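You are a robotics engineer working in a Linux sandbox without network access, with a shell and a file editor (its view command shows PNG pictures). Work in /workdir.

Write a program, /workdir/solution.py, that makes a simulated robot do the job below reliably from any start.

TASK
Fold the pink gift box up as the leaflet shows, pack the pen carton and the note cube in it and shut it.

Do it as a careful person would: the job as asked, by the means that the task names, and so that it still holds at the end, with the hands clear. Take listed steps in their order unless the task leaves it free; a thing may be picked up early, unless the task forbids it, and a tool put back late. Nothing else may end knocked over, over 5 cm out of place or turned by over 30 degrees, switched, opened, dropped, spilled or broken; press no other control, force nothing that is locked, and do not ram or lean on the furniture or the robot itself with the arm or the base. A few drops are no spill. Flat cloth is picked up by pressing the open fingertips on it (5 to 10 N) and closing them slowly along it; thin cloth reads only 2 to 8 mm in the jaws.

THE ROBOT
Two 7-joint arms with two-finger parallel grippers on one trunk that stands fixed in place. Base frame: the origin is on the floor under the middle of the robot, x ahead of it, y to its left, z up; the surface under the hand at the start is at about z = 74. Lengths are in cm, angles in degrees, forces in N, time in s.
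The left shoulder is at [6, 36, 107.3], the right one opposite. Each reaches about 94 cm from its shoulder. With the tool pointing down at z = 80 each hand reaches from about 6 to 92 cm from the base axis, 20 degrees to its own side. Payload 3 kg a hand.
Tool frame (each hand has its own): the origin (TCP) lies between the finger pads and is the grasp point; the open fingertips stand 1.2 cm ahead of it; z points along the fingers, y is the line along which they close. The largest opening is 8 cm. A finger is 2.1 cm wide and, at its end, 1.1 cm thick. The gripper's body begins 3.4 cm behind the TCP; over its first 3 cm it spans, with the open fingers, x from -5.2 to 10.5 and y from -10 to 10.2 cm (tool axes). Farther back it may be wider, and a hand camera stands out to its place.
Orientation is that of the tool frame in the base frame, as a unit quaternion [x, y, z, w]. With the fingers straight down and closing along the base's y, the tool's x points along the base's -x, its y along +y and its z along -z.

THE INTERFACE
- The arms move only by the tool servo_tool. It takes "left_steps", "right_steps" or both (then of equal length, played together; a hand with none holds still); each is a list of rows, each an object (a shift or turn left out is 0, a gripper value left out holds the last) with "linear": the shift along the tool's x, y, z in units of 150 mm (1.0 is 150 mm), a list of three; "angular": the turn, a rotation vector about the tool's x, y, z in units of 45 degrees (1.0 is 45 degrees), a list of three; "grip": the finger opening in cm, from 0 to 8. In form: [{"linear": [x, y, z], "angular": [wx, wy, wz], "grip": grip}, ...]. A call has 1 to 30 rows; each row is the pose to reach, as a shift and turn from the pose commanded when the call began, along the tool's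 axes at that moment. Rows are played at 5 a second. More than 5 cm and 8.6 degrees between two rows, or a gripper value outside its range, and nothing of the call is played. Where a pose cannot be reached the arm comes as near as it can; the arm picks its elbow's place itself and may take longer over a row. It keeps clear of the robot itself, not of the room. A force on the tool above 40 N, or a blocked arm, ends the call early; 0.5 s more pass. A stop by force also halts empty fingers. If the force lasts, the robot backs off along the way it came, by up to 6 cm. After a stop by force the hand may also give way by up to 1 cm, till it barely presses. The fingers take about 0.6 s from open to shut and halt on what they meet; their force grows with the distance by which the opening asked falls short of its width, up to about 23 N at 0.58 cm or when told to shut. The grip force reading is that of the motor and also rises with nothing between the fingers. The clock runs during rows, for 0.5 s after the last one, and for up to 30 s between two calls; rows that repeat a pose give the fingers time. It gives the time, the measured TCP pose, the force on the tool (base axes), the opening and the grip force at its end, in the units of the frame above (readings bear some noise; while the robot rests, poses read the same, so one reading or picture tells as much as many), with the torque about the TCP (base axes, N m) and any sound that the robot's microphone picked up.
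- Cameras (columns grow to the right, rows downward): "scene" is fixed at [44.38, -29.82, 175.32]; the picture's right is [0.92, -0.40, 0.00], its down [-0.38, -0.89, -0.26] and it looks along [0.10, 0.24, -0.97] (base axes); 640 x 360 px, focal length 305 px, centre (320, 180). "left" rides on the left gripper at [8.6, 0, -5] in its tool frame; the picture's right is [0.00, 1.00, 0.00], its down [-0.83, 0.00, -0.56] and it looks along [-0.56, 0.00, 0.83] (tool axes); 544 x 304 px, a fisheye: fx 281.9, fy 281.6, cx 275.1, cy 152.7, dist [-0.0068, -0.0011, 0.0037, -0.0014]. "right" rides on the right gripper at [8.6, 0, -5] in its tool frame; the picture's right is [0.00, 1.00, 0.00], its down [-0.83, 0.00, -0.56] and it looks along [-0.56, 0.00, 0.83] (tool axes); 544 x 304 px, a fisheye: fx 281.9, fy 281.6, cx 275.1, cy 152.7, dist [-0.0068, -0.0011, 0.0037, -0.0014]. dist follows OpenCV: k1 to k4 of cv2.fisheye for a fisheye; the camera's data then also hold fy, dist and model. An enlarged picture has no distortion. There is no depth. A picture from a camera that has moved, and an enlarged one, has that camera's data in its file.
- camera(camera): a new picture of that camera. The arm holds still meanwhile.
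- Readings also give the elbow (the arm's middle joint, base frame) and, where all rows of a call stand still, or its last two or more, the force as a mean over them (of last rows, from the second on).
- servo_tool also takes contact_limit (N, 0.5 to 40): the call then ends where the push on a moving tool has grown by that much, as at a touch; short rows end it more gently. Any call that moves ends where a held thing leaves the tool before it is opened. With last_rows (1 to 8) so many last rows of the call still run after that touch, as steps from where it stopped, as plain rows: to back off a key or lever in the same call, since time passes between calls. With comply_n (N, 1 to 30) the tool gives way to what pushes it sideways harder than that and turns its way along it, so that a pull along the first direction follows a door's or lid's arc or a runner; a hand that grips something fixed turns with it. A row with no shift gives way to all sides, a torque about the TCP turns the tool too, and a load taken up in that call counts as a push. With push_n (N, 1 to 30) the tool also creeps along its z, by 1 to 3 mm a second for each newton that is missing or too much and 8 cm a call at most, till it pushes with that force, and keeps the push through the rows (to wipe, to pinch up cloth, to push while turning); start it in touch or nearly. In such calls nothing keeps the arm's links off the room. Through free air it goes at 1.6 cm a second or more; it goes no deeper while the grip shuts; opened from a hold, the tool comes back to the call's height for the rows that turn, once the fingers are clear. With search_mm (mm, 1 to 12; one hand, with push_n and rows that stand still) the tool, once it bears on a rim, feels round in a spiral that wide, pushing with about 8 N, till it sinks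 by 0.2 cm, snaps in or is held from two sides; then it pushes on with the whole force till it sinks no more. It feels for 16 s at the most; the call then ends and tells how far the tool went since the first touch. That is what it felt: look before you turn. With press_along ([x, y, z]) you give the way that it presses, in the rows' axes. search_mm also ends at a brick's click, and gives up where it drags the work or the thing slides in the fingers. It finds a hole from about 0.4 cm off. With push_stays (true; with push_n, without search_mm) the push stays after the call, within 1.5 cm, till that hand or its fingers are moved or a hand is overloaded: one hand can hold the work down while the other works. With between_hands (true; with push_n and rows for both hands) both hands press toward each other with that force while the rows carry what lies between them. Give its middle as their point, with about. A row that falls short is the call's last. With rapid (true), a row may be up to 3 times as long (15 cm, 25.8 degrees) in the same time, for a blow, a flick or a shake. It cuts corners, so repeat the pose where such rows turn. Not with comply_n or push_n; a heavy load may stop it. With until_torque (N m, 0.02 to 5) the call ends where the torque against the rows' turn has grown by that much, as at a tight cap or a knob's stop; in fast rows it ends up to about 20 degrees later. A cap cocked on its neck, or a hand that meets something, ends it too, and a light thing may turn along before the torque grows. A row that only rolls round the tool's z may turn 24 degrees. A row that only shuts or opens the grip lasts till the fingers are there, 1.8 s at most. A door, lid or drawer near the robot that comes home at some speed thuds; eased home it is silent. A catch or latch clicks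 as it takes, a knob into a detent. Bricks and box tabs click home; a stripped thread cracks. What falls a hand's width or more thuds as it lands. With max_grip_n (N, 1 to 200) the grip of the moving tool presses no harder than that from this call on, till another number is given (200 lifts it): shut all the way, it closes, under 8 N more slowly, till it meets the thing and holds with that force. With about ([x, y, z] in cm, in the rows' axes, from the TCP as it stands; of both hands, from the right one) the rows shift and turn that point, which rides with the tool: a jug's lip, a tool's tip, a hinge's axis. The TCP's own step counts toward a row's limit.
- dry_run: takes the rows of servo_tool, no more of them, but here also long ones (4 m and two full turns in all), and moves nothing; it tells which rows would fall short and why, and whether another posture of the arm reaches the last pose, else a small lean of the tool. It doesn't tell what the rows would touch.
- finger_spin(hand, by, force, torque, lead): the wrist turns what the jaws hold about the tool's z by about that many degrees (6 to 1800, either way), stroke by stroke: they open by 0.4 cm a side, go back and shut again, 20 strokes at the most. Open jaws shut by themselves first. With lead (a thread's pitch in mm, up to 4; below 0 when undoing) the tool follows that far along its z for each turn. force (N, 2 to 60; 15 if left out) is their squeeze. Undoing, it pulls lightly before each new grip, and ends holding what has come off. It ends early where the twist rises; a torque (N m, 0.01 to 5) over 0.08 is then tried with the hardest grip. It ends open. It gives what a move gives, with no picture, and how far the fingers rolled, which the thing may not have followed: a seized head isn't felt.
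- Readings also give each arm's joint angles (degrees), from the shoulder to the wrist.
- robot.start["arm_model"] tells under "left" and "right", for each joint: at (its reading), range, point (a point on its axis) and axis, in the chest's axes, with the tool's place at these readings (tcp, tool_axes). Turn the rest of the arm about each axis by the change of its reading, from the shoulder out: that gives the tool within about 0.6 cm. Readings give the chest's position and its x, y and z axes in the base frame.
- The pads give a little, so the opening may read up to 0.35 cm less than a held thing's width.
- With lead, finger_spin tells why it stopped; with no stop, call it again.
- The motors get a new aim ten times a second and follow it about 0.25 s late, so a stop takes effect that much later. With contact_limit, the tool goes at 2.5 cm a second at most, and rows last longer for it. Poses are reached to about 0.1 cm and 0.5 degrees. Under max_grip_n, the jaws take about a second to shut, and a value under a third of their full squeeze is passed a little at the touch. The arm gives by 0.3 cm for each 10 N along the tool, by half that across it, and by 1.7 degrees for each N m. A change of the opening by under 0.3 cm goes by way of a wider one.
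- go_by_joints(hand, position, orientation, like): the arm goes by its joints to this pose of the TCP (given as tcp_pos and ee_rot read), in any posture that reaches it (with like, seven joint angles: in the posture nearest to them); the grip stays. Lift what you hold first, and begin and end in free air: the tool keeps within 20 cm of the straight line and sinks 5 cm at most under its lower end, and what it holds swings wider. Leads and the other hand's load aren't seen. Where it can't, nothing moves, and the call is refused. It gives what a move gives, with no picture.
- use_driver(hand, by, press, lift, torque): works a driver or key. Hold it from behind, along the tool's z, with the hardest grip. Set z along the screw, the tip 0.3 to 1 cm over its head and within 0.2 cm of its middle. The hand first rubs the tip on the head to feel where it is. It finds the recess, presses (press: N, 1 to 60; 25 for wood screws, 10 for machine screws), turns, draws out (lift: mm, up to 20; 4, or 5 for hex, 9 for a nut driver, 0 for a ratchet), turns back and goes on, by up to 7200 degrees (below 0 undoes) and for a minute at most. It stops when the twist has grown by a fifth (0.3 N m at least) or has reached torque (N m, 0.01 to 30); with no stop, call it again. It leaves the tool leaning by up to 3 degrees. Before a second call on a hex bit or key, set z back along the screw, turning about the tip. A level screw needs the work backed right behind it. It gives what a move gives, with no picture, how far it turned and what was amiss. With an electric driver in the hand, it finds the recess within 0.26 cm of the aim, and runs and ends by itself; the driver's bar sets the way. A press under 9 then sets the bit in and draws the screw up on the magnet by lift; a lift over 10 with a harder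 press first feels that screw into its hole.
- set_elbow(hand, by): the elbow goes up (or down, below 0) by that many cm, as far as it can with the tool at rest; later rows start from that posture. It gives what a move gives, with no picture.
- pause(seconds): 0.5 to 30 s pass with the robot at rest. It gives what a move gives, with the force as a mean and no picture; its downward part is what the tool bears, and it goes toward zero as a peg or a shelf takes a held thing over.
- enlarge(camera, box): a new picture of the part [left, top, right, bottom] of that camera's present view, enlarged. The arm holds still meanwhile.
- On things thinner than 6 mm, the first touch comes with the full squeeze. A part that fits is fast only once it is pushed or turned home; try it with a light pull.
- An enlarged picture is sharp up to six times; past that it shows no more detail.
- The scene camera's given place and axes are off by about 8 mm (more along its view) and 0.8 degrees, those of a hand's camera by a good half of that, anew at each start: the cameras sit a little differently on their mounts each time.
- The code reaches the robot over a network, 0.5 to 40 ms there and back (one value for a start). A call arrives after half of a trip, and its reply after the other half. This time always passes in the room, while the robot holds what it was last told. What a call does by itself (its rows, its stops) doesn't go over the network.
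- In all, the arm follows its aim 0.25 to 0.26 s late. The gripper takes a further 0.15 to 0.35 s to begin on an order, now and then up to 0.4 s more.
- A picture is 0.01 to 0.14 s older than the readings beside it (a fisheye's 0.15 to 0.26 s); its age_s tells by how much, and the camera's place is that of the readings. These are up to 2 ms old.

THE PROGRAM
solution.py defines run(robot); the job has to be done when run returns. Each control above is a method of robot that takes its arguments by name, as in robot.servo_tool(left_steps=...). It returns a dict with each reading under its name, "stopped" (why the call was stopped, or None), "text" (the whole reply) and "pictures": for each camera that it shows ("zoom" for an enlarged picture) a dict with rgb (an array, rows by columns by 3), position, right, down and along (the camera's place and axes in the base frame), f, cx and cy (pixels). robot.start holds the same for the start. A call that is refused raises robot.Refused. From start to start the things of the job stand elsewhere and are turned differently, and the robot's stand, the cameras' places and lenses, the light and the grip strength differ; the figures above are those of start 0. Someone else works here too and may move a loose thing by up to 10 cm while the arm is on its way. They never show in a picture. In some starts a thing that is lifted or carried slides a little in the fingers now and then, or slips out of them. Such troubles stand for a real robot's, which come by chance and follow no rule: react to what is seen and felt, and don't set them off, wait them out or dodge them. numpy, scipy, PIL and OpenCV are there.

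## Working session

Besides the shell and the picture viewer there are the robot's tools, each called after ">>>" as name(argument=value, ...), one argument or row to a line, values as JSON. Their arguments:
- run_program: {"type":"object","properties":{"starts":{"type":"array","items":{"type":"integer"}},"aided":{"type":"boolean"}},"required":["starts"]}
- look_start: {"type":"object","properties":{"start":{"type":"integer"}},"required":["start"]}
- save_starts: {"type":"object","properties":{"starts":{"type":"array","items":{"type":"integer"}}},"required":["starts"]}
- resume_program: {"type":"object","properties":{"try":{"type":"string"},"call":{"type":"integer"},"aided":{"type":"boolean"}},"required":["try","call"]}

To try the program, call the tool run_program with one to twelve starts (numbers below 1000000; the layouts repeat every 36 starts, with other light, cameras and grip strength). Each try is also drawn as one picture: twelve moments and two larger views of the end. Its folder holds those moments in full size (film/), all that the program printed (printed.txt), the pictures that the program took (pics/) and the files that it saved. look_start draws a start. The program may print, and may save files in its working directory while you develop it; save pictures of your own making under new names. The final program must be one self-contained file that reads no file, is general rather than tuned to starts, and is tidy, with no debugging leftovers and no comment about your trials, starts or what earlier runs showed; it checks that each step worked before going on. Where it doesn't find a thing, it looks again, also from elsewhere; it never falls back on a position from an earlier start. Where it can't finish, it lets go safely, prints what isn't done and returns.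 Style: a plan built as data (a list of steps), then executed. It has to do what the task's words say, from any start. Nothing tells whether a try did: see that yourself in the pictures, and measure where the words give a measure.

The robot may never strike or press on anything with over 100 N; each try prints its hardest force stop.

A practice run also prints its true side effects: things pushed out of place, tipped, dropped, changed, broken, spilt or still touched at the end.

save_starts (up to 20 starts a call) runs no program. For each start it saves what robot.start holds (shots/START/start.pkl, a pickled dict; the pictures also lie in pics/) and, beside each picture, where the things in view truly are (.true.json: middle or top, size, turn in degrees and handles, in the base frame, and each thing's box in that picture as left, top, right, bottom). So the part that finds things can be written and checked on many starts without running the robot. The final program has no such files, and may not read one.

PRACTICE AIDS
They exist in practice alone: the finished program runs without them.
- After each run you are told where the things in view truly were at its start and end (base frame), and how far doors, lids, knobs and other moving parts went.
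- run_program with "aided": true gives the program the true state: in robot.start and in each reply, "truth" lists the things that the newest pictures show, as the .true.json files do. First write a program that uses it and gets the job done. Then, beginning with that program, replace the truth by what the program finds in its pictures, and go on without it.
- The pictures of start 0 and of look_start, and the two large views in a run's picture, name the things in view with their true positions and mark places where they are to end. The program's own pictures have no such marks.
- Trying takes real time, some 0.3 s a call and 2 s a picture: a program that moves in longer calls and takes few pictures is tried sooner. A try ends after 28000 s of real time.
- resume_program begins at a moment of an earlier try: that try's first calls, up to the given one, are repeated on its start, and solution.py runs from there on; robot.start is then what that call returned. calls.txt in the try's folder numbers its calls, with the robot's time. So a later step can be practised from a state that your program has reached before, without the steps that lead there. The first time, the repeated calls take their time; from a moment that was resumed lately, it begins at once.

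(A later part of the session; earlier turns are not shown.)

>>> run_program(
  starts=[76,77,78,79,80,81,82,83,84],
  aided=true,
)

```text
start 76: the program ran to its end; ended at 925 s after 437 calls; force stops 0; side effects: none; picture: runs/099_start76/film.png
truly, at the start (base frame, cm): pink gift box middle [67.8, 17.1, 74.1], turned 177.0 degrees; pen carton middle [55.9, 41.4, 74.8], turned 96.0 degrees; pink gift box inside top [67.8, 16.7, 74.3], turned 177.0 degrees; note cube middle [50.7, -26.1, 75.2], turned -34.0 degrees; pink gift box tuck flap middle [66.4, -8.1, 74.1], turned to -0.0 degrees (shut 90.0, open 0.0); pink gift box right front ear middle [56.2, 26.3, 74.1], turned to -0.0 degrees (shut 90.0, open 0.0); pink gift box right inner wall middle [49.1, 18.2, 74.1], turned to 0.0 degrees (shut 90.0, open 0.0); pink gift box lid middle [66.8, 0.0, 74.1], turned to -0.0 degrees (shut 90.0, open 0.0); pink gift box right lid wing middle [56.1, 0.5, 74.1], turned to 0.0 degrees (shut 90.0, open 0.0); pink gift box right wall top middle [52.1, 18.0, 74.1], turned to 0.0 degrees (shut 90.0, open 0.0); pink gift box right outer wall middle [55.2, 17.8, 74.1], turned to -0.0 degrees (shut 90.0, open 0.0); pink gift box left lid wing middle [77.5, -0.7, 74.1], turned to 0.0 degrees (shut 90.0, open 0.0); pink gift box front wall middle [68.3, 25.7, 74.1], turned to 0.0 degrees (shut 90.0, open 0.0); pink gift box back wall middle [67.3, 8.5, 74.1], turned to -0.0 degrees (shut 90.0, open 0.0); pink gift box right back ear middle [55.2, 9.3, 74.1], turned to 0.0 degrees (shut 90.0, open 0.0); header sign middle [63.5, -47.5, 78.8], turned 0.0 degrees
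truly, at the end (base frame, cm): pink gift box right wall top middle [57.6, -5.2, 79.7], turned to 81.6 degrees (shut 90.0, open 0.0); pink gift box left wall top middle [58.1, 13.9, 79.7], turned to 80.3 degrees (shut 90.0, open 0.0); pink gift box right outer wall middle [57.5, -5.5, 76.9], turned to 89.6 degrees (shut 90.0, open 0.0); pink gift box right inner wall middle [57.6, -4.8, 77.0], turned to 97.6 degrees (shut 90.0, open 0.0); pink gift box left outer wall middle [58.1, 14.2, 76.9], turned to 89.6 degrees (shut 90.0, open 0.0); pink gift box left inner wall middle [58.1, 13.5, 77.1], turned to 98.9 degrees (shut 90.0, open 0.0); pink gift box lid middle [57.9, 4.3, 79.4], turned to 90.9 degrees (shut 90.0, open 0.0); pink gift box back wall middle [63.7, 4.2, 76.9], turned to 91.4 degrees (shut 90.0, open 0.0); pink gift box front wall middle [51.9, 4.5, 76.9], turned to 89.0 degrees (shut 90.0, open 0.0); header sign middle [63.5, -47.5, 78.8], turned 0.0 degrees; sign holder middle [63.5, -47.5, 75.0], turned -90.0 degrees; leaflet middle [101.4, 9.0, 87.3], turned -90.0 degrees; small bagged notepad middle [53.5, -59.0, 78.4], turned -90.0 degrees
truly, parts that move: pink gift box tuck flap turns from 90 (shut) to 0 (open) degrees: -0 at the start, -0 to 111 on the way, 88.6 at the end; pink gift box right front ear turns from 90 (shut) to 0 (open) degrees: -0 at the start, -6.9 to 140.4 on the way, 89.5 at the end; pink gift box right inner wall turns from 90 (shut) to 0 (open) degrees: 0 at the start, 0 to 110.3 on the way, 97.6 at the end; pink gift box lid turns from 90 (shut) to 0 (open) degrees: -0 at the start, -70.4 to 91.2 on the way, 90.9 at the end; pink gift box right lid wing turns from 90 (shut) to 0 (open) degrees: 0 at the start, -0.6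 to 172 on the way, 95.3 at the end; pink gift box right wall top turns from 90 (shut) to 0 (open) degrees: 0 at the start, -0.3 to 99.4 on the way, 81.6 at the end; pink gift box right outer wall turns from 90 (shut) to 0 (open) degrees: -0 at the start, -0 to 90.4 on the way, 89.6 at the end; pink gift box left lid wing turns from 90 (shut) to 0 (open) degrees: 0 at the start, -1.2 to 172 on the way, 95.1 at the end

start 77: the program ran to its end; ended at 899 s after 417 calls; force stops 1, the hardest at 40 N; side effects: none; picture: runs/099_start77/film.png
truly, at the start (base frame, cm): pink gift box middle [56.3, 9.7, 74.1], turned -176.0 degrees; pen carton middle [65.9, 33.7, 74.8], turned 30.0 degrees; pink gift box inside top [56.3, 9.3, 74.3], turned -176.0 degrees; note cube middle [45.6, -22.1, 75.2], turned -42.0 degrees; pink gift box right front ear middle [43.7, 17.4, 74.1], turned to -0.0 degrees (shut 90.0, open 0.0); pink gift box tuck flap middle [58.0, -15.5, 74.1], turned to -0.0 degrees (shut 90.0, open 0.0); pink gift box front wall middle [55.7, 18.3, 74.1], turned to 0.0 degrees (shut 90.0, open 0.0); pink gift box lid middle [57.4, -7.4, 74.1], turned to -0.0 degrees (shut 90.0, open 0.0); pink gift box left lid wing middle [68.1, -6.8, 74.1], turned to 0.0 degrees (shut 90.0, open 0.0); pink gift box right outer wall middle [43.7, 8.9, 74.1], turned to -0.0 degrees (shut 90.0, open 0.0); pink gift box right wall top middle [40.7, 8.7, 74.1], turned to -0.0 degrees (shut 90.0, open 0.0); header sign middle [58.5, -47.5, 78.8], turned 0.0 degrees; pink gift box right inner wall middle [37.6, 8.5, 74.1], turned to -0.0 degrees (shut 90.0, open 0.0); pink gift box left front ear middle [67.8, 19.0, 74.1], turned to -0.0 degrees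 (shut 90.0, open 0.0); pink gift box right lid wing middle [46.8, -8.3, 74.1], turned to 0.0 degrees (shut 90.0, open 0.0); pink gift box back wall middle [56.9, 1.1, 74.1], turned to -0.0 degrees (shut 90.0, open 0.0)
truly, at the end (base frame, cm): pink gift box left wall top middle [55.8, 13.7, 79.7], turned to 80.9 degrees (shut 90.0, open 0.0); pink gift box right wall top middle [56.3, -5.3, 79.7], turned to 81.0 degrees (shut 90.0, open 0.0); pink gift box right outer wall middle [56.3, -5.7, 76.9], turned to 89.6 degrees (shut 90.0, open 0.0); pink gift box right inner wall middle [56.3, -5.0, 77.1], turned to 98.2 degrees (shut 90.0, open 0.0); pink gift box left outer wall middle [55.7, 14.0, 76.9], turned to 89.6 degrees (shut 90.0, open 0.0); pink gift box left inner wall middle [55.8, 13.3, 77.1], turned to 98.2 degrees (shut 90.0, open 0.0); pink gift box lid middle [56.0, 4.2, 79.4], turned to 91.0 degrees (shut 90.0, open 0.0); pink gift box back wall middle [61.8, 4.3, 76.9], turned to 91.3 degrees (shut 90.0, open 0.0); pink gift box front wall middle [50.1, 4.0, 76.9], turned to 89.1 degrees (shut 90.0, open 0.0); header sign middle [58.5, -47.5, 78.8], turned 0.0 degrees; sign holder middle [58.5, -47.5, 75.0], turned -90.0 degrees; leaflet middle [95.3, 12.2, 87.3], turned -86.0 degrees; small bagged notepad middle [48.5, -59.0, 78.4], turned -90.0 degrees; small bagged notepad middle [52.5, -59.0, 78.4], turned -90.0 degrees
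truly, parts that move: pink gift box right front ear turns from 90 (shut) to 0 (open) degrees: -0 at the start, -6.7 to 137.9 on the way, 89.5 at the end; pink gift box tuck flap turns from 90 (shut) to 0 (open) degrees: -0 at the start, -0 to 111.6 on the way, 88.6 at the end; pink gift box front wall turns from 90 (shut) to 0 (open) degrees: 0 at the start, 0 to 139.3 on the way, 89.1 at the end; pink gift box lid turns from 90 (shut) to 0 (open) degrees: -0 at the start, -70.7 to 92.2 on the way, 91 at the end; pink gift box left lid wing turns from 90 (shut) to 0 (open) degrees: 0 at the start, 0 to 172 on the way, 94.9 at the end; pink gift box right outer wall turns from 90 (shut) to 0 (open) degrees: -0 at the start, -0 to 90.4 on the way, 89.6 at the end; pink gift box right wall top turns from 90 (shut) to 0 (open) degrees: -0 at the start, -0.2 to 99.4 on the way, 81 at the end; pink gift box right inner wall turns from 90 (shut) to 0 (open) degrees: -0 at the start, -0 to 108.4 on the way, 98.2 at the end

start 78: the program ran to its end; ended at 891 s after 417 calls; force stops 0; side effects: none; picture: runs/099_start78/film.png
truly, at the start (base frame, cm): pink gift box middle [59.6, 8.4, 74.1], turned -146.0 degrees; pen carton middle [57.2, 38.4, 74.8], turned -153.0 degrees; pink gift box inside top [59.8, 8.1, 74.3], turned -146.0 degrees; note cube middle [48.2, -17.0, 75.2], turned -139.0 degrees; pink gift box right lid wing middle [60.4, -11.9, 74.1], turned to 0.0 degrees (shut 90.0, open 0.0); pink gift box tuck flap middle [73.8, -12.5, 74.1], turned to -0.0 degrees (shut 90.0, open 0.0); pink gift box lid middle [69.2, -5.8, 74.1], turned to -0.0 degrees (shut 90.0, open 0.0); pink gift box right back ear middle [54.4, -5.4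, 74.1], turned to 0.0 degrees (shut 90.0, open 0.0); pink gift box back wall middle [64.4, 1.3, 74.1], turned to -0.0 degrees (shut 90.0, open 0.0); pink gift box left lid wing middle [78.1, 0.1, 74.1], turned to 0.0 degrees (shut 90.0, open 0.0); pink gift box front wall middle [54.7, 15.6, 74.1], turned to 0.0 degrees (shut 90.0, open 0.0); header sign middle [58.5, -47.5, 78.8], turned 0.0 degrees; pink gift box left front ear middle [64.8, 22.3, 74.1], turned to -0.0 degrees (shut 90.0, open 0.0); pink gift box right outer wall middle [49.1, 1.3, 74.1], turned to -0.0 degrees (shut 90.0, open 0.0); pink gift box right wall top middle [46.6, -0.4, 74.1], turned to 0.0 degrees (shut 90.0, open 0.0); pink gift box right inner wall middle [44.1, -2.1, 74.1], turned to 0.0 degrees (shut 90.0, open 0.0)
truly, at the end (base frame, cm): pen carton middle [55.4, 5.9, 75.1], turned 88.0 degrees; pink gift box left wall top middle [58.1, 14.0, 79.7], turned to 82.5 degrees (shut 90.0, open 0.0); pink gift box right wall top middle [57.2, -5.1, 79.7], turned to 81.3 degrees (shut 90.0, open 0.0); pink gift box left lid wing middle [57.8, 13.0, 78.6], turned to 95.6 degrees (shut 90.0, open 0.0); pink gift box right lid wing middle [57.0, -4.1, 78.6], turned to 93.9 degrees (shut 90.0, open 0.0); pink gift box right outer wall middle [57.2, -5.4, 76.9], turned to 89.5 degrees (shut 90.0, open 0.0); pink gift box left outer wall middle [58.1, 14.3, 76.9], turned to 89.5 degrees (shut 90.0, open 0.0); pink gift box right inner wall middle [57.2, -4.7, 77.1], turned to 97.9 degrees (shut 90.0, open 0.0); pink gift box left inner wall middle [58.1, 13.6, 77.0], turned to 96.7 degrees (shut 90.0, open 0.0); pink gift box lid middle [57.9, 4.4, 80.5], turned to 81.0 degrees (shut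 90.0, open 0.0); pink gift box tuck flap middle [52.1, 4.7, 79.0], turned to 96.3 degrees (shut 90.0, open 0.0); pink gift box back wall middle [63.5, 4.2, 76.9], turned to 90.1 degrees (shut 90.0, open 0.0); pink gift box front wall middle [51.7, 4.8, 76.9], turned to 88.7 degrees (shut 90.0, open 0.0); header sign middle [58.5, -47.5, 78.8], turned 0.0 degrees; leaflet middle [94.7, 16.6, 87.3], turned -90.0 degrees; sign holder middle [58.5, -47.5, 75.0], turned -90.0 degrees
truly, parts that move: pink gift box right lid wing turns from 90 (shut) to 0 (open) degrees: 0 at the start, 0 to 172 on the way, 93.9 at the end; pink gift box tuck flap turns from 90 (shut) to 0 (open) degrees: -0 at the start, -0 to 104.5 on the way, 96.3 at the end; pink gift box lid turns from 90 (shut) to 0 (open) degrees: -0 at the start, -71.3 to 82.8 on the way, 81 at the end; pink gift box right back ear turns from 90 (shut) to 0 (open) degrees: 0 at the start, -4 to 137.2 on the way, 89.5 at the end; pink gift box back wall turns from 90 (shut) to 0 (open) degrees: -0 at the start, -0 to 137.2 on the way, 90.1 at the end; pink gift box left lid wing turns from 90 (shut) to 0 (open) degrees: 0 at the start, 0 to 172 on the way, 95.6 at the end; pink gift box front wall turns from 90 (shut) to 0 (open) degrees: 0 at the start, -0.1 to 140.3 on the way, 88.7 at the end; pink gift box left front ear turns from 90 (shut) to 0 (open) degrees: -0 at the start, -8.5 to 115.3 on the way, 89.5 at the end

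start 79: the program ran to its end; ended at 905 s after 417 calls; force stops 0; side effects: none; picture: runs/099_start79/film.png
truly, at the start (base frame, cm): pink gift box middle [54.7, 10.8, 74.1], turned -103.0 degrees; pen carton middle [62.6, 46.2, 74.8], turned -105.0 degrees; pink gift box inside top [55.1, 10.7, 74.3], turned -103.0 degrees; note cube middle [47.0, -18.4, 75.2], turned 5.0 degrees; pink gift box left front ear middle [49.0, 24.4, 74.1], turned to -0.0 degrees (shut 90.0, open 0.0); pink gift box left inner wall middle [58.8, 29.0, 74.1], turned to 0.0 degrees (shut 90.0, open 0.0); pink gift box left wall top middle [58.1, 26.1, 74.1], turned to 0.0 degrees (shut 90.0, open 0.0); pink gift box left outer wall middle [57.5, 23.0, 74.1], turned to -0.0 degrees (shut 90.0, open 0.0); pink gift box front wall middle [46.3, 12.6, 74.1], turned to 0.0 degrees (shut 90.0, open 0.0); pink gift box left back ear middle [65.7, 20.7, 74.1], turned to 0.0 degrees (shut 90.0, open 0.0); pink gift box right front ear middle [43.7, 0.8, 74.1], turned to -0.0 degrees (shut 90.0, open 0.0); pink gift box right inner wall middle [50.6, -7.5, 74.1], turned to 0.0 degrees (shut 90.0, open 0.0); pink gift box right wall top middle [51.3, -4.6, 74.1], turned to 0.0 degrees (shut 90.0, open 0.0); pink gift box right outer wall middle [51.9, -1.5, 74.1], turned to -0.0 degrees (shut 90.0, open 0.0); pink gift box back wall middle [63.2, 8.9, 74.1], turned to -0.0 degrees (shut 90.0, open 0.0); pink gift box right back ear middle [60.4, -2.9, 74.1], turned to 0.0 degrees (shut 90.0, open 0.0)
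truly, at the end (base frame, cm): pink gift box left wall top middle [58.1, 18.8, 79.7], turned to 81.3 degrees (shut 90.0, open 0.0); pink gift box right wall top middle [57.5, -0.3, 79.7], turned to 81.2 degrees (shut 90.0, open 0.0); pink gift box right outer wall middle [57.5, -0.6, 76.9], turned to 89.6 degrees (shut 90.0, open 0.0); pink gift box right inner wall middle [57.5, 0.1, 77.1], turned to 97.9 degrees (shut 90.0, open 0.0); pink gift box left outer wall middle [58.1, 19.1, 76.9], turned to 89.6 degrees (shut 90.0, open 0.0); pink gift box left inner wall middle [58.1, 18.4, 77.0], turned to 97.8 degrees (shut 90.0, open 0.0); pink gift box lid middle [57.8, 9.2, 79.4], turned to 90.9 degrees (shut 90.0, open 0.0); pink gift box back wall middle [63.6, 9.0, 76.9], turned to 91.4 degrees (shut 90.0, open 0.0); pink gift box front wall middle [51.8, 9.4, 76.9], turned to 88.6 degrees (shut 90.0, open 0.0); header sign middle [58.5, -42.5, 78.8], turned 0.0 degrees; sign holder middle [58.5, -42.5, 75.0], turned -90.0 degrees; leaflet middle [95.0, 19.3, 87.3], turned -96.0 degrees; small bagged notepad middle [48.5, -54.0, 78.4], turned -90.0 degrees; small bagged notepad middle [52.5, -54.0, 78.4], turned -90.0 degrees
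truly, parts that move: pink gift box left front ear turns from 90 (shut) to 0 (open) degrees: -0 at the start, -9.8 to 123 on the way, 89.5 at the end; pink gift box left inner wall turns from 90 (shut) to 0 (open) degrees: 0 at the start, 0 to 110 on the way, 97.8 at the end; pink gift box left wall top turns from 90 (shut) to 0 (open) degrees: 0 at the start, -0.1 to 98.4 on the way, 81.3 at the end; pink gift box left outer wall turns from 90 (shut) to 0 (open) degrees: -0 at the start, -0 to 90.5 on the way, 89.6 at the end; pink gift box front wall turns from 90 (shut) to 0 (open) degrees: 0 at the start, 0 to 140.9 on the way, 88.6 at the end; pink gift box left back ear turns from 90 (shut) to 0 (open) degrees: 0 at the start, -1.1 to 106.8 on the way, 89.5 at the end; pink gift box right front ear turns from 90 (shut) to 0 (open) degrees: -0 at the start, -9.8 to 136.9 on the way, 89.5 at the end; pink gift box right inner wall turns from 90 (shut) to 0 (open) degrees: 0 at the start, 0 to 110.3 on the way, 97.9 at the end

start 80: the program ran to its end; ended at 177 s after 93 calls; force stops 1, the hardest at 40 N; side effects: desk set front is still touched; desk set right inner is still touched; picture: runs/099_start80/film.png
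truly, at the start (base frame, cm): pink gift box middle [44.5, 6.1, 74.1], turned -93.0 degrees; pen carton middle [66.5, 27.7, 74.8], turned -132.0 degrees; pink gift box inside top [44.9, 6.1, 74.3], turned -93.0 degrees; note cube middle [40.2, -30.6, 75.2], turned 105.0 degrees; pink gift box left lid wing middle [62.3, 15.9, 74.1], turned to 0.0 degrees (shut 90.0, open 0.0); pink gift box left back ear middle [53.6, 17.7, 74.1], turned to 0.0 degrees (shut 90.0, open 0.0); pink gift box right inner wall middle [43.6, -12.6, 74.1], turned to 0.0 degrees (shut 90.0, open 0.0); pink gift box left inner wall middle [45.5, 24.8, 74.1], turned to 0.0 degrees (shut 90.0, open 0.0); pink gift box left wall top middle [45.3, 21.8, 74.1], turned to 0.0 degrees (shut 90.0, open 0.0); pink gift box right wall top middle [43.7, -9.6, 74.1], turned to 0.0 degrees (shut 90.0, open 0.0); pink gift box left outer wall middle [45.2, 18.7, 74.1], turned to -0.0 degrees (shut 90.0, open 0.0); pink gift box right back ear middle [52.4, -6.4, 74.1], turned to 0.0 degrees (shut 90.0, open 0.0); pink gift box right outer wall middle [43.9, -6.5, 74.1], turned to -0.0 degrees (shut 90.0, open 0.0); pink gift box lid middle [61.7, 5.2, 74.1], turned to -0.0 degrees (shut 90.0, open 0.0); pink gift box back wall middle [53.2, 5.7, 74.1], turned to -0.0 degrees (shut 90.0, open 0.0); pink gift box right lid wing middle [61.3, -5.5, 74.1], turned to 0.0 degrees (shut 90.0, open 0.0)
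truly, at the end (base frame, cm): pink gift box middle [46.3, -0.1, 74.1], turned -90.0 degrees; pen carton middle [72.0, 27.7, 74.8], turned 90.0 degrees; pink gift box inside top [46.7, -0.1, 74.3], turned -90.0 degrees; pink gift box right inner wall middle [46.2, -18.9, 74.1], turned to 0.1 degrees (shut 90.0, open 0.0); pink gift box right wall top middle [46.2, -15.8, 74.2], turned to -0.1 degrees (shut 90.0, open 0.0); pink gift box left front ear middle [42.3, 12.0, 76.1], turned to -5.7 degrees (shut 90.0, open 0.0); pink gift box right outer wall middle [46.2, -12.7, 74.2], turned to 0.0 degrees (shut 90.0, open 0.0); pink gift box left outer wall middle [46.4, 12.5, 74.2], turned to 0.0 degrees (shut 90.0, open 0.0); pink gift box front wall middle [42.4, -0.1, 76.0], turned to 137.5 degrees (shut 90.0, open 0.0); pink gift box right front ear middle [42.1, -12.2, 76.1], turned to -5.7 degrees (shut 90.0, open 0.0); pink gift box left wall top middle [46.4, 15.5, 74.2], turned to 0.1 degrees (shut 90.0, open 0.0); pink gift box right back ear middle [54.6, -12.3, 75.1], turned to 0.1 degrees (shut 90.0, open 0.0); pink gift box left back ear middle [54.7, 11.9, 75.1], turned to 0.5 degrees (shut 90.0, open 0.0); pink gift box left inner wall middle [46.4, 18.6, 74.2], turned to -0.0 degrees (shut 90.0, open 0.0); pink gift box back wall middle [54.8, -0.2, 75.1], turned to 20.6 degrees (shut 90.0, open 0.0); pink gift box right lid wing middle [62.8, -11.0, 78.1], turned to 0.1 degrees (shut 90.0, open 0.0)
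truly, parts that move: pink gift box left lid wing turns from 90 (shut) to 0 (open) degrees: 0 at the start, 0 to 1.1 on the way, 1.1 at the end; pink gift box left back ear turns from 90 (shut) to 0 (open) degrees: 0 at the start, 0 to 0.5 on the way, 0.5 at the end; pink gift box right inner wall turns from 90 (shut) to 0 (open) degrees: 0 at the start, 0 to 0.1 on the way, 0.1 at the end; pink gift box left inner wall turns from 90 (shut) to 0 (open) degrees: 0 at the start, 0 to 0 on the way, -0 at the end; pink gift box left wall top turns from 90 (shut) to 0 (open) degrees: 0 at the start, 0 to 0.1 on the way, 0.1 at the end; pink gift box right wall top turns from 90 (shut) to 0 (open) degrees: 0 at the start, -0.1 to 0 on the way, -0.1 at the end; pink gift box left outer wall turns from 90 (shut) to 0 (open) degrees: -0 at the start, -0 to 0.6 on the way, 0 at the end; pink gift box right back ear turns from 90 (shut) to 0 (open) degrees: 0 at the start, 0 to 0.1 on the way, 0.1 at the end
FAILED stand the front wall up the hand was blocked

start 81: the program ran to its end; ended at 899 s after 410 calls; force stops 0; side effects: none; picture: runs/099_start81/film.png
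truly, at the start (base frame, cm): pink gift box middle [49.8, 5.7, 74.1], turned -97.0 degrees; pen carton middle [47.7, 36.9, 74.8], turned 135.0 degrees; pink gift box inside top [50.2, 5.6, 74.3], turned -97.0 degrees; note cube middle [42.0, -29.0, 75.2], turned 71.0 degrees; pink gift box left inner wall middle [52.2, 24.2, 74.1], turned to 0.0 degrees (shut 90.0, open 0.0); pink gift box left wall top middle [51.8, 21.2, 74.1], turned to 0.0 degrees (shut 90.0, open 0.0); pink gift box left back ear middle [59.8, 16.6, 74.1], turned to 0.0 degrees (shut 90.0, open 0.0); pink gift box left outer wall middle [51.4, 18.2, 74.1], turned to -0.0 degrees (shut 90.0, open 0.0); pink gift box left lid wing middle [68.4, 14.1, 74.1], turned to 0.0 degrees (shut 90.0, open 0.0); pink gift box left front ear middle [42.9, 18.8, 74.1], turned to -0.0 degrees (shut 90.0, open 0.0); pink gift box right back ear middle [56.7, -7.4, 74.1], turned to 0.0 degrees (shut 90.0, open 0.0); pink gift box right inner wall middle [47.4, -12.9, 74.1], turned to 0.0 degrees (shut 90.0, open 0.0); pink gift box right lid wing middle [65.6, -7.2, 74.1], turned to 0.0 degrees (shut 90.0, open 0.0); pink gift box back wall middle [58.4, 4.6, 74.1], turned to -0.0 degrees (shut 90.0, open 0.0); pink gift box right wall top middle [47.8, -9.9, 74.1], turned to 0.0 degrees (shut 90.0, open 0.0); pink gift box right outer wall middle [48.2, -6.8, 74.1], turned to -0.0 degrees (shut 90.0, open 0.0)
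truly, at the end (base frame, cm): pink gift box left wall top middle [54.5, 9.9, 79.7], turned to 80.4 degrees (shut 90.0, open 0.0); pink gift box right wall top middle [54.9, -9.2, 79.7], turned to 81.4 degrees (shut 90.0, open 0.0); pink gift box right outer wall middle [54.9, -9.5, 76.9], turned to 89.6 degrees (shut 90.0, open 0.0); pink gift box left outer wall middle [54.5, 10.2, 76.9], turned to 89.6 degrees (shut 90.0, open 0.0); pink gift box right inner wall middle [54.9, -8.8, 77.0], turned to 97.8 degrees (shut 90.0, open 0.0); pink gift box left inner wall middle [54.5, 9.5, 77.1], turned to 98.8 degrees (shut 90.0, open 0.0); pink gift box lid middle [54.9, 0.3, 79.4], turned to 92.0 degrees (shut 90.0, open 0.0); pink gift box back wall middle [60.6, 0.5, 76.9], turned to 90.3 degrees (shut 90.0, open 0.0); pink gift box front wall middle [48.9, 0.2, 76.9], turned to 90.2 degrees (shut 90.0, open 0.0); header sign middle [53.5, -52.5, 78.8], turned 0.0 degrees; sign holder middle [53.5, -52.5, 75.0], turned -90.0 degrees; leaflet middle [91.5, 11.1, 87.3], turned -93.0 degrees; small bagged notepad middle [43.5, -64.0, 78.4], turned -90.0 degrees; small bagged notepad middle [47.5, -64.0, 78.4], turned -90.0 degrees; square bagged notepad middle [51.5, -64.0, 79.6], turned -90.0 degrees; square bagged notepad middle [55.5, -64.0, 79.6], turned -90.0 degrees
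truly, parts that move: pink gift box left inner wall turns from 90 (shut) to 0 (open) degrees: 0 at the start, 0 to 109.2 on the way, 98.8 at the end; pink gift box left wall top turns from 90 (shut) to 0 (open) degrees: 0 at the start, 0 to 96.8 on the way, 80.4 at the end; pink gift box left back ear turns from 90 (shut) to 0 (open) degrees: 0 at the start, -1.1 to 109.5 on the way, 89.5 at the end; pink gift box left outer wall turns from 90 (shut) to 0 (open) degrees: -0 at the start, -0 to 89.9 on the way, 89.6 at the end; pink gift box left lid wing turns from 90 (shut) to 0 (open) degrees: 0 at the start, 0 to 172 on the way, 94.9 at the end; pink gift box left front ear turns from 90 (shut) to 0 (open) degrees: -0 at the start, -1.2 to 117.4 on the way, 89.5 at the end; pink gift box right back ear turns from 90 (shut) to 0 (open) degrees: 0 at the start, -3.9 to 131.8 on the way, 89.5 at the end; pink gift box right inner wall turns from 90 (shut) to 0 (open) degrees: 0 at the start, 0 to 107.9 on the way, 97.8 at the end

start 82: the program ran to its end; ended at 913 s after 419 calls; force stops 1, the hardest at 40 N; side effects: none; picture: runs/099_start82/film.png
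truly, at the start (base frame, cm): pink gift box middle [51.7, 0.5, 74.1], turned -125.0 degrees; pen carton middle [61.9, 36.9, 74.8], turned 61.0 degrees; pink gift box inside top [52.0, 0.3, 74.3], turned -125.0 degrees; note cube middle [46.0, -26.1, 75.2], turned -48.0 degrees; pink gift box right back ear middle [51.6, -14.3, 74.1], turned to 0.0 degrees (shut 90.0, open 0.0); pink gift box right lid wing middle [59.5, -18.2, 74.1], turned to 0.0 degrees (shut 90.0, open 0.0); pink gift box right wall top middle [42.6, -12.3, 74.1], turned to 0.0 degrees (shut 90.0, open 0.0); pink gift box right inner wall middle [40.8, -14.7, 74.1], turned to 0.0 degrees (shut 90.0, open 0.0); pink gift box right outer wall middle [44.3, -9.8, 74.1], turned to -0.0 degrees (shut 90.0, open 0.0); pink gift box left front ear middle [51.7, 15.3, 74.1], turned to -0.0 degrees (shut 90.0, open 0.0); pink gift box back wall middle [58.7, -4.5, 74.1], turned to -0.0 degrees (shut 90.0, open 0.0); pink gift box lid middle [65.6, -9.4, 74.1], turned to -0.0 degrees (shut 90.0, open 0.0); pink gift box left inner wall middle [62.5, 15.8, 74.1], turned to 0.0 degrees (shut 90.0, open 0.0); pink gift box left wall top middle [60.8, 13.3, 74.1], turned to 0.0 degrees (shut 90.0, open 0.0); pink gift box tuck flap middle [72.2, -14.1, 74.1], turned to -0.0 degrees (shut 90.0, open 0.0); pink gift box left outer wall middle [59.0, 10.8, 74.1], turned to -0.0 degrees (shut 90.0, open 0.0)
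truly, at the end (base frame, cm): pink gift box left wall top middle [55.5, 9.4, 79.7], turned to 80.8 degrees (shut 90.0, open 0.0); pink gift box right wall top middle [55.5, -9.7, 79.7], turned to 81.1 degrees (shut 90.0, open 0.0); pink gift box right outer wall middle [55.5, -10.0, 76.9], turned to 89.6 degrees (shut 90.0, open 0.0); pink gift box left outer wall middle [55.5, 9.7, 76.9], turned to 89.6 degrees (shut 90.0, open 0.0); pink gift box left inner wall middle [55.5, 9.0, 77.1], turned to 98.4 degrees (shut 90.0, open 0.0); pink gift box right inner wall middle [55.5, -9.3, 77.1], turned to 98.1 degrees (shut 90.0, open 0.0); pink gift box lid middle [55.5, -0.2, 79.4], turned to 90.9 degrees (shut 90.0, open 0.0); pink gift box back wall middle [61.3, -0.2, 76.9], turned to 91.4 degrees (shut 90.0, open 0.0); pink gift box front wall middle [49.5, -0.1, 76.9], turned to 88.4 degrees (shut 90.0, open 0.0); leaflet middle [91.3, 7.0, 87.3], turned -89.0 degrees; header sign middle [53.5, -57.5, 78.8], turned 0.0 degrees; sign holder middle [53.5, -57.5, 75.0], turned -90.0 degrees
truly, parts that move: pink gift box right back ear turns from 90 (shut) to 0 (open) degrees: 0 at the start, -3.8 to 138.3 on the way, 89.5 at the end; pink gift box right lid wing turns from 90 (shut) to 0 (open) degrees: 0 at the start, 0 to 172 on the way, 94.6 at the end; pink gift box right wall top turns from 90 (shut) to 0 (open) degrees: 0 at the start, -0.3 to 99.2 on the way, 81.1 at the end; pink gift box right inner wall turns from 90 (shut) to 0 (open) degrees: 0 at the start, 0 to 107.6 on the way, 98.1 at the end; pink gift box right outer wall turns from 90 (shut) to 0 (open) degrees: -0 at the start, -0 to 90.3 on the way, 89.6 at the end; pink gift box left front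 ear turns from 90 (shut) to 0 (open) degrees: -0 at the start, -6.9 to 112.8 on the way, 89.5 at the end; pink gift box back wall turns from 90 (shut) to 0 (open) degrees: -0 at the start, -0 to 137.1 on the way, 91.4 at the end; pink gift box lid turns from 90 (shut) to 0 (open) degrees: -0 at the start, -68.9 to 92.6 on the way, 90.9 at the end

start 83: the program ran to its end; ended at 879 s after 411 calls; force stops 0; side effects: none; picture: runs/099_start83/film.png
truly, at the start (base frame, cm): pink gift box middle [55.0, -5.7, 74.1], turned -97.0 degrees; pen carton middle [57.6, 25.3, 74.8], turned 177.0 degrees; pink gift box inside top [55.4, -5.8, 74.3], turned -97.0 degrees; note cube middle [66.1, -30.0, 75.2], turned 160.0 degrees; pink gift box right inner wall middle [52.7, -24.3, 74.1], turned to 0.0 degrees (shut 90.0, open 0.0); pink gift box right wall top middle [53.1, -21.3, 74.1], turned to 0.0 degrees (shut 90.0, open 0.0); pink gift box right outer wall middle [53.4, -18.2, 74.1], turned to -0.0 degrees (shut 90.0, open 0.0); pink gift box right front ear middle [45.0, -16.7, 74.1], turned to -0.0 degrees (shut 90.0, open 0.0); pink gift box right back ear middle [62.0, -18.7, 74.1], turned to 0.0 degrees (shut 90.0, open 0.0); pink gift box left inner wall middle [57.2, 12.9, 74.1], turned to 0.0 degrees (shut 90.0, open 0.0); pink gift box left wall top middle [56.9, 9.9, 74.1], turned to 0.0 degrees (shut 90.0, open 0.0); pink gift box left outer wall middle [56.5, 6.8, 74.1], turned to -0.0 degrees (shut 90.0, open 0.0); pink gift box left back ear middle [64.9, 5.3, 74.1], turned to 0.0 degrees (shut 90.0, open 0.0); pink gift box right lid wing middle [70.8, -18.4, 74.1], turned to 0.0 degrees (shut 90.0, open 0.0); pink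 gift box left front ear middle [48.0, 7.3, 74.1], turned to -0.0 degrees (shut 90.0, open 0.0); pink gift box front wall middle [46.4, -4.7, 74.1], turned to 0.0 degrees (shut 90.0, open 0.0)
truly, at the end (base frame, cm): pink gift box right wall top middle [55.6, -9.5, 79.7], turned to 81.1 degrees (shut 90.0, open 0.0); pink gift box left wall top middle [55.8, 9.5, 79.7], turned to 81.3 degrees (shut 90.0, open 0.0); pink gift box right outer wall middle [55.6, -9.9, 76.9], turned to 89.6 degrees (shut 90.0, open 0.0); pink gift box right inner wall middle [55.6, -9.2, 77.1], turned to 98.1 degrees (shut 90.0, open 0.0); pink gift box left outer wall middle [55.8, 9.8, 76.9], turned to 89.6 degrees (shut 90.0, open 0.0); pink gift box left inner wall middle [55.8, 9.1, 77.1], turned to 97.9 degrees (shut 90.0, open 0.0); pink gift box lid middle [56.0, 0.0, 79.4], turned to 93.1 degrees (shut 90.0, open 0.0); pink gift box back wall middle [61.7, -0.1, 76.9], turned to 89.2 degrees (shut 90.0, open 0.0); pink gift box front wall middle [49.9, 0.1, 76.9], turned to 91.4 degrees (shut 90.0, open 0.0); header sign middle [58.5, -52.5, 78.8], turned 0.0 degrees; sign holder middle [58.5, -52.5, 75.0], turned -90.0 degrees; leaflet middle [95.0, 16.2, 87.3], turned -84.0 degrees; small bagged notepad middle [48.5, -64.0, 78.4], turned -90.0 degrees; small bagged notepad middle [52.5, -64.0, 78.4], turned -90.0 degrees; square bagged notepad middle [56.5, -64.0, 79.6], turned -90.0 degrees
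truly, parts that move: pink gift box right inner wall turns from 90 (shut) to 0 (open) degrees: 0 at the start, 0 to 108.1 on the way, 98.1 at the end; pink gift box right wall top turns from 90 (shut) to 0 (open) degrees: 0 at the start, -0.4 to 99.3 on the way, 81.1 at the end; pink gift box right outer wall turns from 90 (shut) to 0 (open) degrees: -0 at the start, -0 to 90.4 on the way, 89.6 at the end; pink gift box right front ear turns from 90 (shut) to 0 (open) degrees: -0 at the start, -10.1 to 136.7 on the way, 89.5 at the end; pink gift box right back ear turns from 90 (shut) to 0 (open) degrees: 0 at the start, -3.9 to 135.8 on the way, 89.5 at the end; pink gift box left inner wall turns from 90 (shut) to 0 (open) degrees: 0 at the start, 0 to 109.9 on the way, 97.9 at the end; pink gift box left wall top turns from 90 (shut) to 0 (open) degrees: 0 at the start, 0 to 98.2 on the way, 81.3 at the end; pink gift box left outer wall turns from 90 (shut) to 0 (open) degrees: -0 at the start, -0 to 90.3 on the way, 89.6 at the end

start 84: the program ran to its end; ended at 871 s after 398 calls; force stops 0; side effects: none; picture: runs/099_start84/film.png
truly, at the start (base frame, cm): pink gift box middle [58.7, 15.3, 74.1], turned -85.0 degrees; pen carton middle [61.6, 46.7, 74.8], turned -111.0 degrees; pink gift box inside top [59.1, 15.3, 74.3], turned -85.0 degrees; note cube middle [74.3, -12.8, 75.2], turned 143.0 degrees; pink gift box right inner wall middle [60.4, -3.3, 74.1], turned to 0.0 degrees (shut 90.0, open 0.0); pink gift box right wall top middle [60.2, -0.3, 74.1], turned to 0.0 degrees (shut 90.0, open 0.0); pink gift box right back ear middle [68.3, 4.0, 74.1], turned to 0.0 degrees (shut 90.0, open 0.0); pink gift box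 right outer wall middle [59.9, 2.7, 74.1], turned to -0.0 degrees (shut 90.0, open 0.0); pink gift box right lid wing middle [76.9, 6.2, 74.1], turned to 0.0 degrees (shut 90.0, open 0.0); pink gift box right front ear middle [51.4, 2.5, 74.1], turned to -0.0 degrees (shut 90.0, open 0.0); pink gift box left front ear middle [49.1, 26.6, 74.1], turned to -0.0 degrees (shut 90.0, open 0.0); pink gift box left inner wall middle [57.0, 33.9, 74.1], turned to 0.0 degrees (shut 90.0, open 0.0); pink gift box left wall top middle [57.3, 30.9, 74.1], turned to 0.0 degrees (shut 90.0, open 0.0); pink gift box back wall middle [67.4, 16.1, 74.1], turned to -0.0 degrees (shut 90.0, open 0.0); pink gift box left outer wall middle [57.6, 27.8, 74.1], turned to -0.0 degrees (shut 90.0, open 0.0); pink gift box lid middle [75.8, 16.9, 74.1], turned to -0.0 degrees (shut 90.0, open 0.0)
truly, at the end (base frame, cm): pen carton middle [58.4, 9.3, 75.1], turned 88.0 degrees; pink gift box left lid wing middle [61.3, 17.4, 81.6], turned to 95.1 degrees (shut 90.0, open 0.0); pink gift box right lid wing middle [60.9, 0.4, 81.6], turned to 94.1 degrees (shut 90.0, open 0.0); pink gift box left wall top middle [61.4, 18.4, 79.7], turned to 81.2 degrees (shut 90.0, open 0.0); pink gift box right wall top middle [61.0, -0.6, 79.7], turned to 80.8 degrees (shut 90.0, open 0.0); pink gift box lid middle [62.4, 8.9, 83.1], turned to 51.7 degrees (shut 90.0, open 0.0); pink gift box tuck flap middle [55.7, 9.0, 85.4], turned to 65.7 degrees (shut 90.0, open 0.0); pink gift box right outer wall middle [61.0, -0.9, 76.9], turned to 89.6 degrees (shut 90.0, open 0.0); pink gift box left outer wall middle [61.4, 18.8, 76.9], turned to 89.6 degrees (shut 90.0, open 0.0); pink gift box back wall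 middle [67.0, 8.8, 76.9], turned to 91.4 degrees (shut 90.0, open 0.0); pink gift box front wall middle [55.4, 9.0, 76.9], turned to 91.4 degrees (shut 90.0, open 0.0); header sign middle [63.5, -42.5, 78.8], turned 0.0 degrees; sign holder middle [63.5, -42.5, 75.0], turned -90.0 degrees; leaflet middle [98.4, 14.5, 87.3], turned -99.0 degrees; small bagged notepad middle [53.5, -54.0, 78.4], turned -90.0 degrees; small bagged notepad middle [57.5, -54.0, 78.4], turned -90.0 degrees
truly, parts that move: pink gift box right inner wall turns from 90 (shut) to 0 (open) degrees: 0 at the start, 0 to 106.7 on the way, 98.4 at the end; pink gift box right wall top turns from 90 (shut) to 0 (open) degrees: 0 at the start, -0.3 to 99.3 on the way, 80.8 at the end; pink gift box right back ear turns from 90 (shut) to 0 (open) degrees: 0 at the start, -3.7 to 136.3 on the way, 89.5 at the end; pink gift box right outer wall turns from 90 (shut) to 0 (open) degrees: -0 at the start, -0 to 90.3 on the way, 89.6 at the end; pink gift box right lid wing turns from 90 (shut) to 0 (open) degrees: 0 at the start, -0.1 to 172 on the way, 94.1 at the end; pink gift box right front ear turns from 90 (shut) to 0 (open) degrees: -0 at the start, -7.8 to 143.5 on the way, 89.5 at the end; pink gift box left front ear turns from 90 (shut) to 0 (open) degrees: -0 at the start, -7.8 to 114.7 on the way, 89.5 at the end; pink gift box left inner wall turns from 90 (shut) to 0 (open) degrees: 0 at the start, 0 to 109.8 on the way, 98 at the end
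```

```bash
cd /workdir; cp dev/final_v3.py solution.py
for n in 76 77 78 79 81 82 83 84; do echo "--- $n"; awk '/^== 31/{f=1} f' runs/099_start$n/log.txt | grep -E "TRY|STATE|bend_flap|press_lid|TOUCH|stands" | sed -E 's/ (lbe|lfe|liw|llw|low|lwt|rbe|rfe|riw|rlw|row|rwt)=[0-9]+//g; s/, -?[0-9.]+, -[0-9.]+, 0\)/)/; s/    STATE//' | cut -c1-120 | tr '\n' '|' | sed 's/|  TRY/\nTRY/g'; echo; done
```

```text
--- 76
  TRY 6 0| down box(54.9) bw=90 fw=88 l=53 tf=48|    bend_flap_under True| bent box(54.9) bw=90 fw=88 l=50 tf=111| 35 19 box(54.9) bw=91 fw=88 l=66 tf=111|  #354 l(0.1,1.4,7.4) g0.0 r(-0.1,-6.1,6.9) g4.01 TOUCH l=71 tf=100| 19 10 box(54.9) bw=91 fw=88 l=71 tf=100| 10 33 box(56.2) bw=91 fw=88 l=70 tf=100
TRY 4.2 0.0| down box(56.3) bw=91 fw=88 l=70 tf=100|    bend_flap_under False| bent box(57.2) bw=91 fw=88 l=70 tf=100| 35 19 box(58.3) bw=91 fw=88 l=74 tf=99| 19 10 box(58.3) bw=91 fw=88 l=80 tf=97| 10 33 box(58.3) bw=91 fw=88 l=80 tf=96
TRY 3.5 0.0| down box(58.5) bw=91 fw=88 l=80 tf=96|    bend_flap_under True| bent box(58.5) bw=91 fw=88 l=80 tf=96| 35 19 box(58.5) bw=91 fw=88 l=86 tf=92| 19 10 box(58.5) bw=91 fw=88 l=86 tf=92| 10 33 box(58.6) bw=91 fw=88 l=86 tf=92
TRY outside| box(58.6) bw=91 fw=88 l=91 tf=88
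TRY 5 0.0 last| down box(58.6) bw=91 fw=88 l=91 tf=88|    bend_flap_under True| bent box(58.4) bw=91 fw=88 l=91 tf=88|  #431 r(-0.1,-7.3,4.1) g4.01 TOUCH |    press_lid_home True|    lid_stands_open False|
--- 77
  TRY 6 0| down box(55.1) bw=90 fw=89 l=55 tf=48|    bend_flap_under True| bent box(55.3) bw=90 fw=89 l=52 tf=111| 35 19 box(55.4) bw=90 fw=89 l=67 tf=112|  #335 l(-0.1,1.5,7.7) F[0 1 4] g0.01 r(-0.0,-5.7,6.8) g3.94 TOUCH l=69 tf=100| 19 10 box(55.6) bw=90 fw=89 l=69 tf=100| 10 33 box(55.9) bw=90 fw=88 l=82 tf=96
TRY 4.2 0.3| down box(56.2) bw=90 fw=88 l=82 tf=95|    bend_flap_under True| bent box(56.2) bw=90 fw=88 l=82 tf=95| 35 19 box(56.2) bw=90 fw=88 l=86 tf=92| 19 10 box(56.2) bw=90 fw=88 l=86 tf=92| 10 33 box(56.2) bw=90 fw=88 l=86 tf=92
TRY 3.5 0.3| down box(56.5) bw=90 fw=89 l=86 tf=92|    bend_flap_under True| bent box(56.5) bw=90 fw=89 l=86 tf=92| 35 19 box(56.5) bw=90 fw=89 l=88 tf=91| 19 10 box(56.5) bw=90 fw=89 l=88 tf=91| 10 33 box(56.5) bw=90 fw=89 l=88 tf=91
TRY outside| box(56.2) bw=90 fw=89 l=92 tf=87
TRY 5 0.3 last| down box(56.2) bw=90 fw=89 l=92 tf=87|    bend_flap_under True| bent box(56.2) bw=90 fw=89 l=92 tf=87|  #410 l(-0.1,0.1,5.9) g0.01 TOUCH box(55.6) tf=89|  #411 r(-0.0,-7.3,3.9) g3.96 TOUCH box(56.0) |    press_lid_home False|    lid_stands_open False|
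--- 78
  TRY 6 0| down box(55.4) bw=88 fw=88 l=57 tf=48|    bend_flap_under True| bent box(55.4) bw=88 fw=88 l=54 tf=104| 35 19 box(55.4) bw=89 fw=88 l=68 tf=104| 19 10 box(55.4) bw=89 fw=88 l=80 tf=95| 10 33 box(55.9) bw=89 fw=88 l=81 tf=95
TRY 4.2 0.3| down box(56.1) bw=89 fw=88 l=81 tf=95|    bend_flap_under True| bent box(56.1) bw=89 fw=88 l=81 tf=95|  #352 l(0.0,3.3,7.4) g0.01 r(-0.1,-4.5,8.4) F[0 1 4] g4.03 TOUCH | 35 19 box(56.1) bw=89 fw=88 l=82 tf=94|  #353 l(0.0,3.2,7.1) g0.01 r(-0.0,-4.9,7.7) g4.03 TOUCH | 19 10 box(56.3) bw=89 fw=88 l=82 tf=94| 10 33 box(56.7) bw=89 fw=88 l=82 tf=94
TRY 3.5 0.3| down box(56.9) bw=89 fw=88 l=82 tf=94|    bend_flap_under True| bent box(56.9) bw=89 fw=88 l=82 tf=94|  #372 l(-0.1,3.7,7.2) g0.03 r(-0.1,-4.5,8.4) F[0 0 4] g4.01 TOUCH | 35 19 box(56.9) bw=88 fw=88 l=83 tf=94|  #373 l(-0.1,3.7,7.0) g0.03 r(-0.1,-4.7,8.2) F[0 -1 2] g4.01 TOUCH | 19 10 box(57.0) bw=88 fw=88 l=83 tf=94| 10 33 box(57.6) bw=88 fw=88 l=82 tf=94
TRY outside|  #391 l(0.2,0.6,6.7) g0.0 TOUCH bw=90 tf=96| box(57.6) bw=90 fw=88 l=81 tf=96
TRY 5 0.3 last| down box(57.6) bw=89 fw=88 l=82 tf=95|    bend_flap_under True| bent box(57.8) bw=89 fw=88 l=82 tf=95|  #408 l(0.1,2.5,7.9) g0.0 r(-0.0,-4.5,8.4) F[0 -1 3] g4.01 TOUCH |  #410 l(-0.0,0.9,6.6) F[0 -1 4] g0.0 TOUCH box(57.3) |  #411 r(-0.0,-6.9,4.1) g4.01 TOUCH box(57.7) |    press_lid_home False|    lid_stands_open False|
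--- 79
  TRY 6 0| down box(54.8) bw=89 fw=88 l=55 tf=48|    bend_flap_under True| bent box(54.8) bw=89 fw=88 l=52 tf=108| 35 19 box(54.8) bw=90 fw=88 l=67 tf=108|  #335 l(0.1,1.4,7.3) g0.02 r(0.1,-6.0,6.8) g4.0 TOUCH l=73 tf=99| 19 10 box(54.8) bw=90 fw=88 l=73 tf=99| 10 33 box(55.8) bw=90 fw=88 l=74 tf=98
TRY 4.2 0.3| down box(56.1) bw=90 fw=88 l=74 tf=99|    bend_flap_under False| bent box(57.0) bw=90 fw=88 l=74 tf=99| 35 19 box(58.1) bw=90 fw=88 l=76 tf=98| 19 10 box(58.1) bw=90 fw=88 l=81 tf=96| 10 33 box(58.1) bw=90 fw=88 l=81 tf=96
TRY 3.5 0.3| down box(58.3) bw=90 fw=88 l=81 tf=96|    bend_flap_under True| bent box(58.3) bw=90 fw=88 l=81 tf=96| 35 19 box(58.3) bw=90 fw=88 l=86 tf=92| 19 10 box(58.3) bw=90 fw=88 l=86 tf=92| 10 33 box(58.3) bw=90 fw=88 l=86 tf=92
TRY outside| box(57.7) bw=90 fw=88 l=92 tf=88
TRY 5 0.3 last| down box(57.8) bw=90 fw=89 l=92 tf=88|    bend_flap_under True| bent box(57.8) bw=90 fw=89 l=92 tf=88|  #410 l(0.0,0.2,5.9) g0.01 TOUCH box(57.1) |    press_lid_home False|    lid_stands_open False|
--- 81
  TRY 6 0| down box(52.8) bw=89 fw=88 l=55 tf=47|    bend_flap_under True| bent box(52.8) bw=89 fw=88 l=52 tf=106| 35 19 box(52.8) bw=89 fw=88 l=67 tf=103| 19 10 box(52.7) bw=90 fw=87 l=77 tf=97| 10 33 box(53.4) bw=90 fw=87 l=77 tf=97
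TRY 4.2 0.3| down box(53.7) bw=90 fw=88 l=77 tf=97|    bend_flap_under False| bent box(54.2) bw=90 fw=88 l=77 tf=97| 35 19 box(54.8) bw=90 fw=88 l=80 tf=96| 19 10 box(54.8) bw=90 fw=88 l=80 tf=96| 10 33 box(54.9) bw=90 fw=88 l=81 tf=96
TRY 3.5 0.3| down box(55.0) bw=90 fw=88 l=81 tf=96|    bend_flap_under True| bent box(55.0) bw=90 fw=88 l=81 tf=96| 35 19 box(55.1) bw=90 fw=88 l=86 tf=92| 19 10 box(55.0) bw=90 fw=88 l=86 tf=92| 10 33 box(55.0) bw=90 fw=88 l=86 tf=92
TRY outside| box(55.0) bw=90 fw=88 l=92 tf=87
TRY 5 0.3 last| down box(55.0) bw=90 fw=88 l=92 tf=87|    bend_flap_under True| bent box(55.0) bw=90 fw=88 l=92 tf=87|  #404 r(-0.1,-7.0,4.1) g4.01 TOUCH fw=90|    press_lid_home True|    lid_stands_open False|
--- 82
  TRY 6 0| down box(53.6) bw=89 fw=87 l=57 tf=46|    bend_flap_under True| bent box(53.7) bw=89 fw=87 l=54 tf=108| 35 19 box(53.8) bw=89 fw=87 l=70 tf=102| 19 10 box(53.7) bw=90 fw=87 l=80 tf=96| 10 33 box(54.3) bw=90 fw=87 l=80 tf=96
TRY 5 0.3| down box(54.5) bw=90 fw=87 l=80 tf=96|    bend_flap_under True| bent box(54.8) bw=90 fw=87 l=80 tf=96| 35 19 box(55.0) bw=90 fw=87 l=84 tf=93| 19 10 box(55.0) bw=90 fw=87 l=84 tf=93| 10 33 box(55.1) bw=90 fw=87 l=84 tf=93
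TRY 4.2 0.3| down box(55.4) bw=90 fw=87 l=84 tf=93|    bend_flap_under True| bent box(55.4) bw=90 fw=87 l=84 tf=93| 35 19 box(55.4) bw=90 fw=87 l=85 tf=93| 19 10 box(55.4) bw=90 fw=87 l=85 tf=93| 10 33 box(55.4) bw=90 fw=87 l=85 tf=93
TRY outside| box(55.2) bw=90 fw=87 l=93 tf=87
TRY 3.5 0.3 last| down box(55.3) bw=90 fw=88 l=93 tf=87|    bend_flap_under True| bent box(55.3) bw=90 fw=88 l=93 tf=87|  #412 l(0.0,0.4,5.9) g0.02 TOUCH box(54.0) l=91 tf=89|    press_lid_home False|    lid_stands_open False|
--- 83
  TRY 6 0| down box(55.0) bw=87 fw=88 l=58 tf=48|    bend_flap_under True| bent box(55.1) bw=87 fw=88 l=56 tf=104| 35 19 box(55.1) bw=88 fw=88 l=69 tf=106|  #325 l(-0.0,1.3,7.5) g0.0 r(0.1,-5.9,6.7) g3.99 TOUCH box(55.1) l=72 tf=97| 19 10 box(55.1) bw=88 fw=88 l=72 tf=97| 10 33 box(55.7) bw=88 fw=87 l=80 tf=95
TRY 3.5 0.0| down box(55.8) bw=88 fw=88 l=80 tf=95|    bend_flap_under True| bent box(55.8) bw=88 fw=88 l=80 tf=95| 35 19 box(55.8) bw=88 fw=88 l=87 tf=91| 19 10 box(55.8) bw=88 fw=88 l=87 tf=91| 10 33 box(55.8) bw=88 fw=88 l=87 tf=91
TRY 5 0.0| down box(56.0) bw=88 fw=88 l=87 tf=91|    bend_flap_under True| bent box(56.0) bw=88 fw=88 l=87 tf=91| 35 19 box(56.0) bw=88 fw=88 l=87 tf=91| 19 10 box(56.0) bw=88 fw=88 l=87 tf=91| 10 33 box(56.0) bw=88 fw=88 l=87 tf=91
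TRY outside| box(56.0) bw=89 fw=88 l=93 tf=86
TRY 4.2 0.0 last| down box(56.0) bw=89 fw=88 l=93 tf=86|    bend_flap_under True| bent box(55.5) bw=89 fw=88 l=93 tf=86|  #405 r(-0.2,-9.3,4.8) g3.97 TOUCH |    press_lid_home True|    lid_stands_open True|
--- 84
  TRY 6 0| down box(54.8) bw=91 fw=88 l=51 tf=48|    bend_flap_under True| bent box(54.7) bw=91 fw=88 l=48 tf=113| 35 19 box(54.6) bw=91 fw=88 l=65 tf=115|  #315 l(-0.1,1.1,7.1) g0.01 r(0.1,-6.2,6.9) g3.98 TOUCH l=73 tf=100| 19 10 box(54.6) bw=91 fw=88 l=73 tf=100| 10 33 box(55.9) bw=91 fw=88 l=66 tf=101
TRY 3.5 0.0| down box(56.2) bw=91 fw=88 l=66 tf=101|    bend_flap_under False| bent box(57.3) bw=91 fw=88 l=64 tf=101| 35 19 box(58.9) bw=91 fw=88 l=74 tf=66| 19 10 box(58.9) bw=91 fw=88 l=82 tf=66| 10 33 box(59.2) bw=91 fw=88 l=67 tf=69
TRY 5 0.0| down box(58.9) bw=91 fw=88 l=52 tf=66|    bend_flap_under False| bent box(59.7) bw=91 fw=88 l=54 tf=105|  #352 l(0.0,2.7,7.8) g0.0 r(0.0,-5.3,7.2) F[0 -3 0] g3.99 TOUCH box(60.6) l=64 tf=95| 35 19 box(60.6) bw=91 fw=88 l=64 tf=95|  #353 l(0.1,2.6,7.8) F[1 3 2] g0.0 r(-0.1,-5.3,7.1) F[0 -3 1] g3.99 TOUCH tf=92| 19 10 box(60.8) bw=91 fw=88 l=65 tf=92| 10 33 box(61.8) bw=91 fw=88 l=65 tf=72
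TRY outside| box(60.8) bw=91 fw=89 l=85 tf=50
TRY 4.2 0.0 last| down box(61.0) bw=91 fw=89 l=54 tf=52|    bend_flap_under False| bent box(61.7) bw=91 fw=89 l=56 tf=101|  #391 l(0.3,0.5,6.3) F[-1 0 6] g0.0 TOUCH box(60.5) fw=91 tf=55|  #392 r(-0.1,-8.0,4.1) g3.98 TOUCH box(61.2) tf=66|    press_lid_home False|    lid_stands_open True|
```

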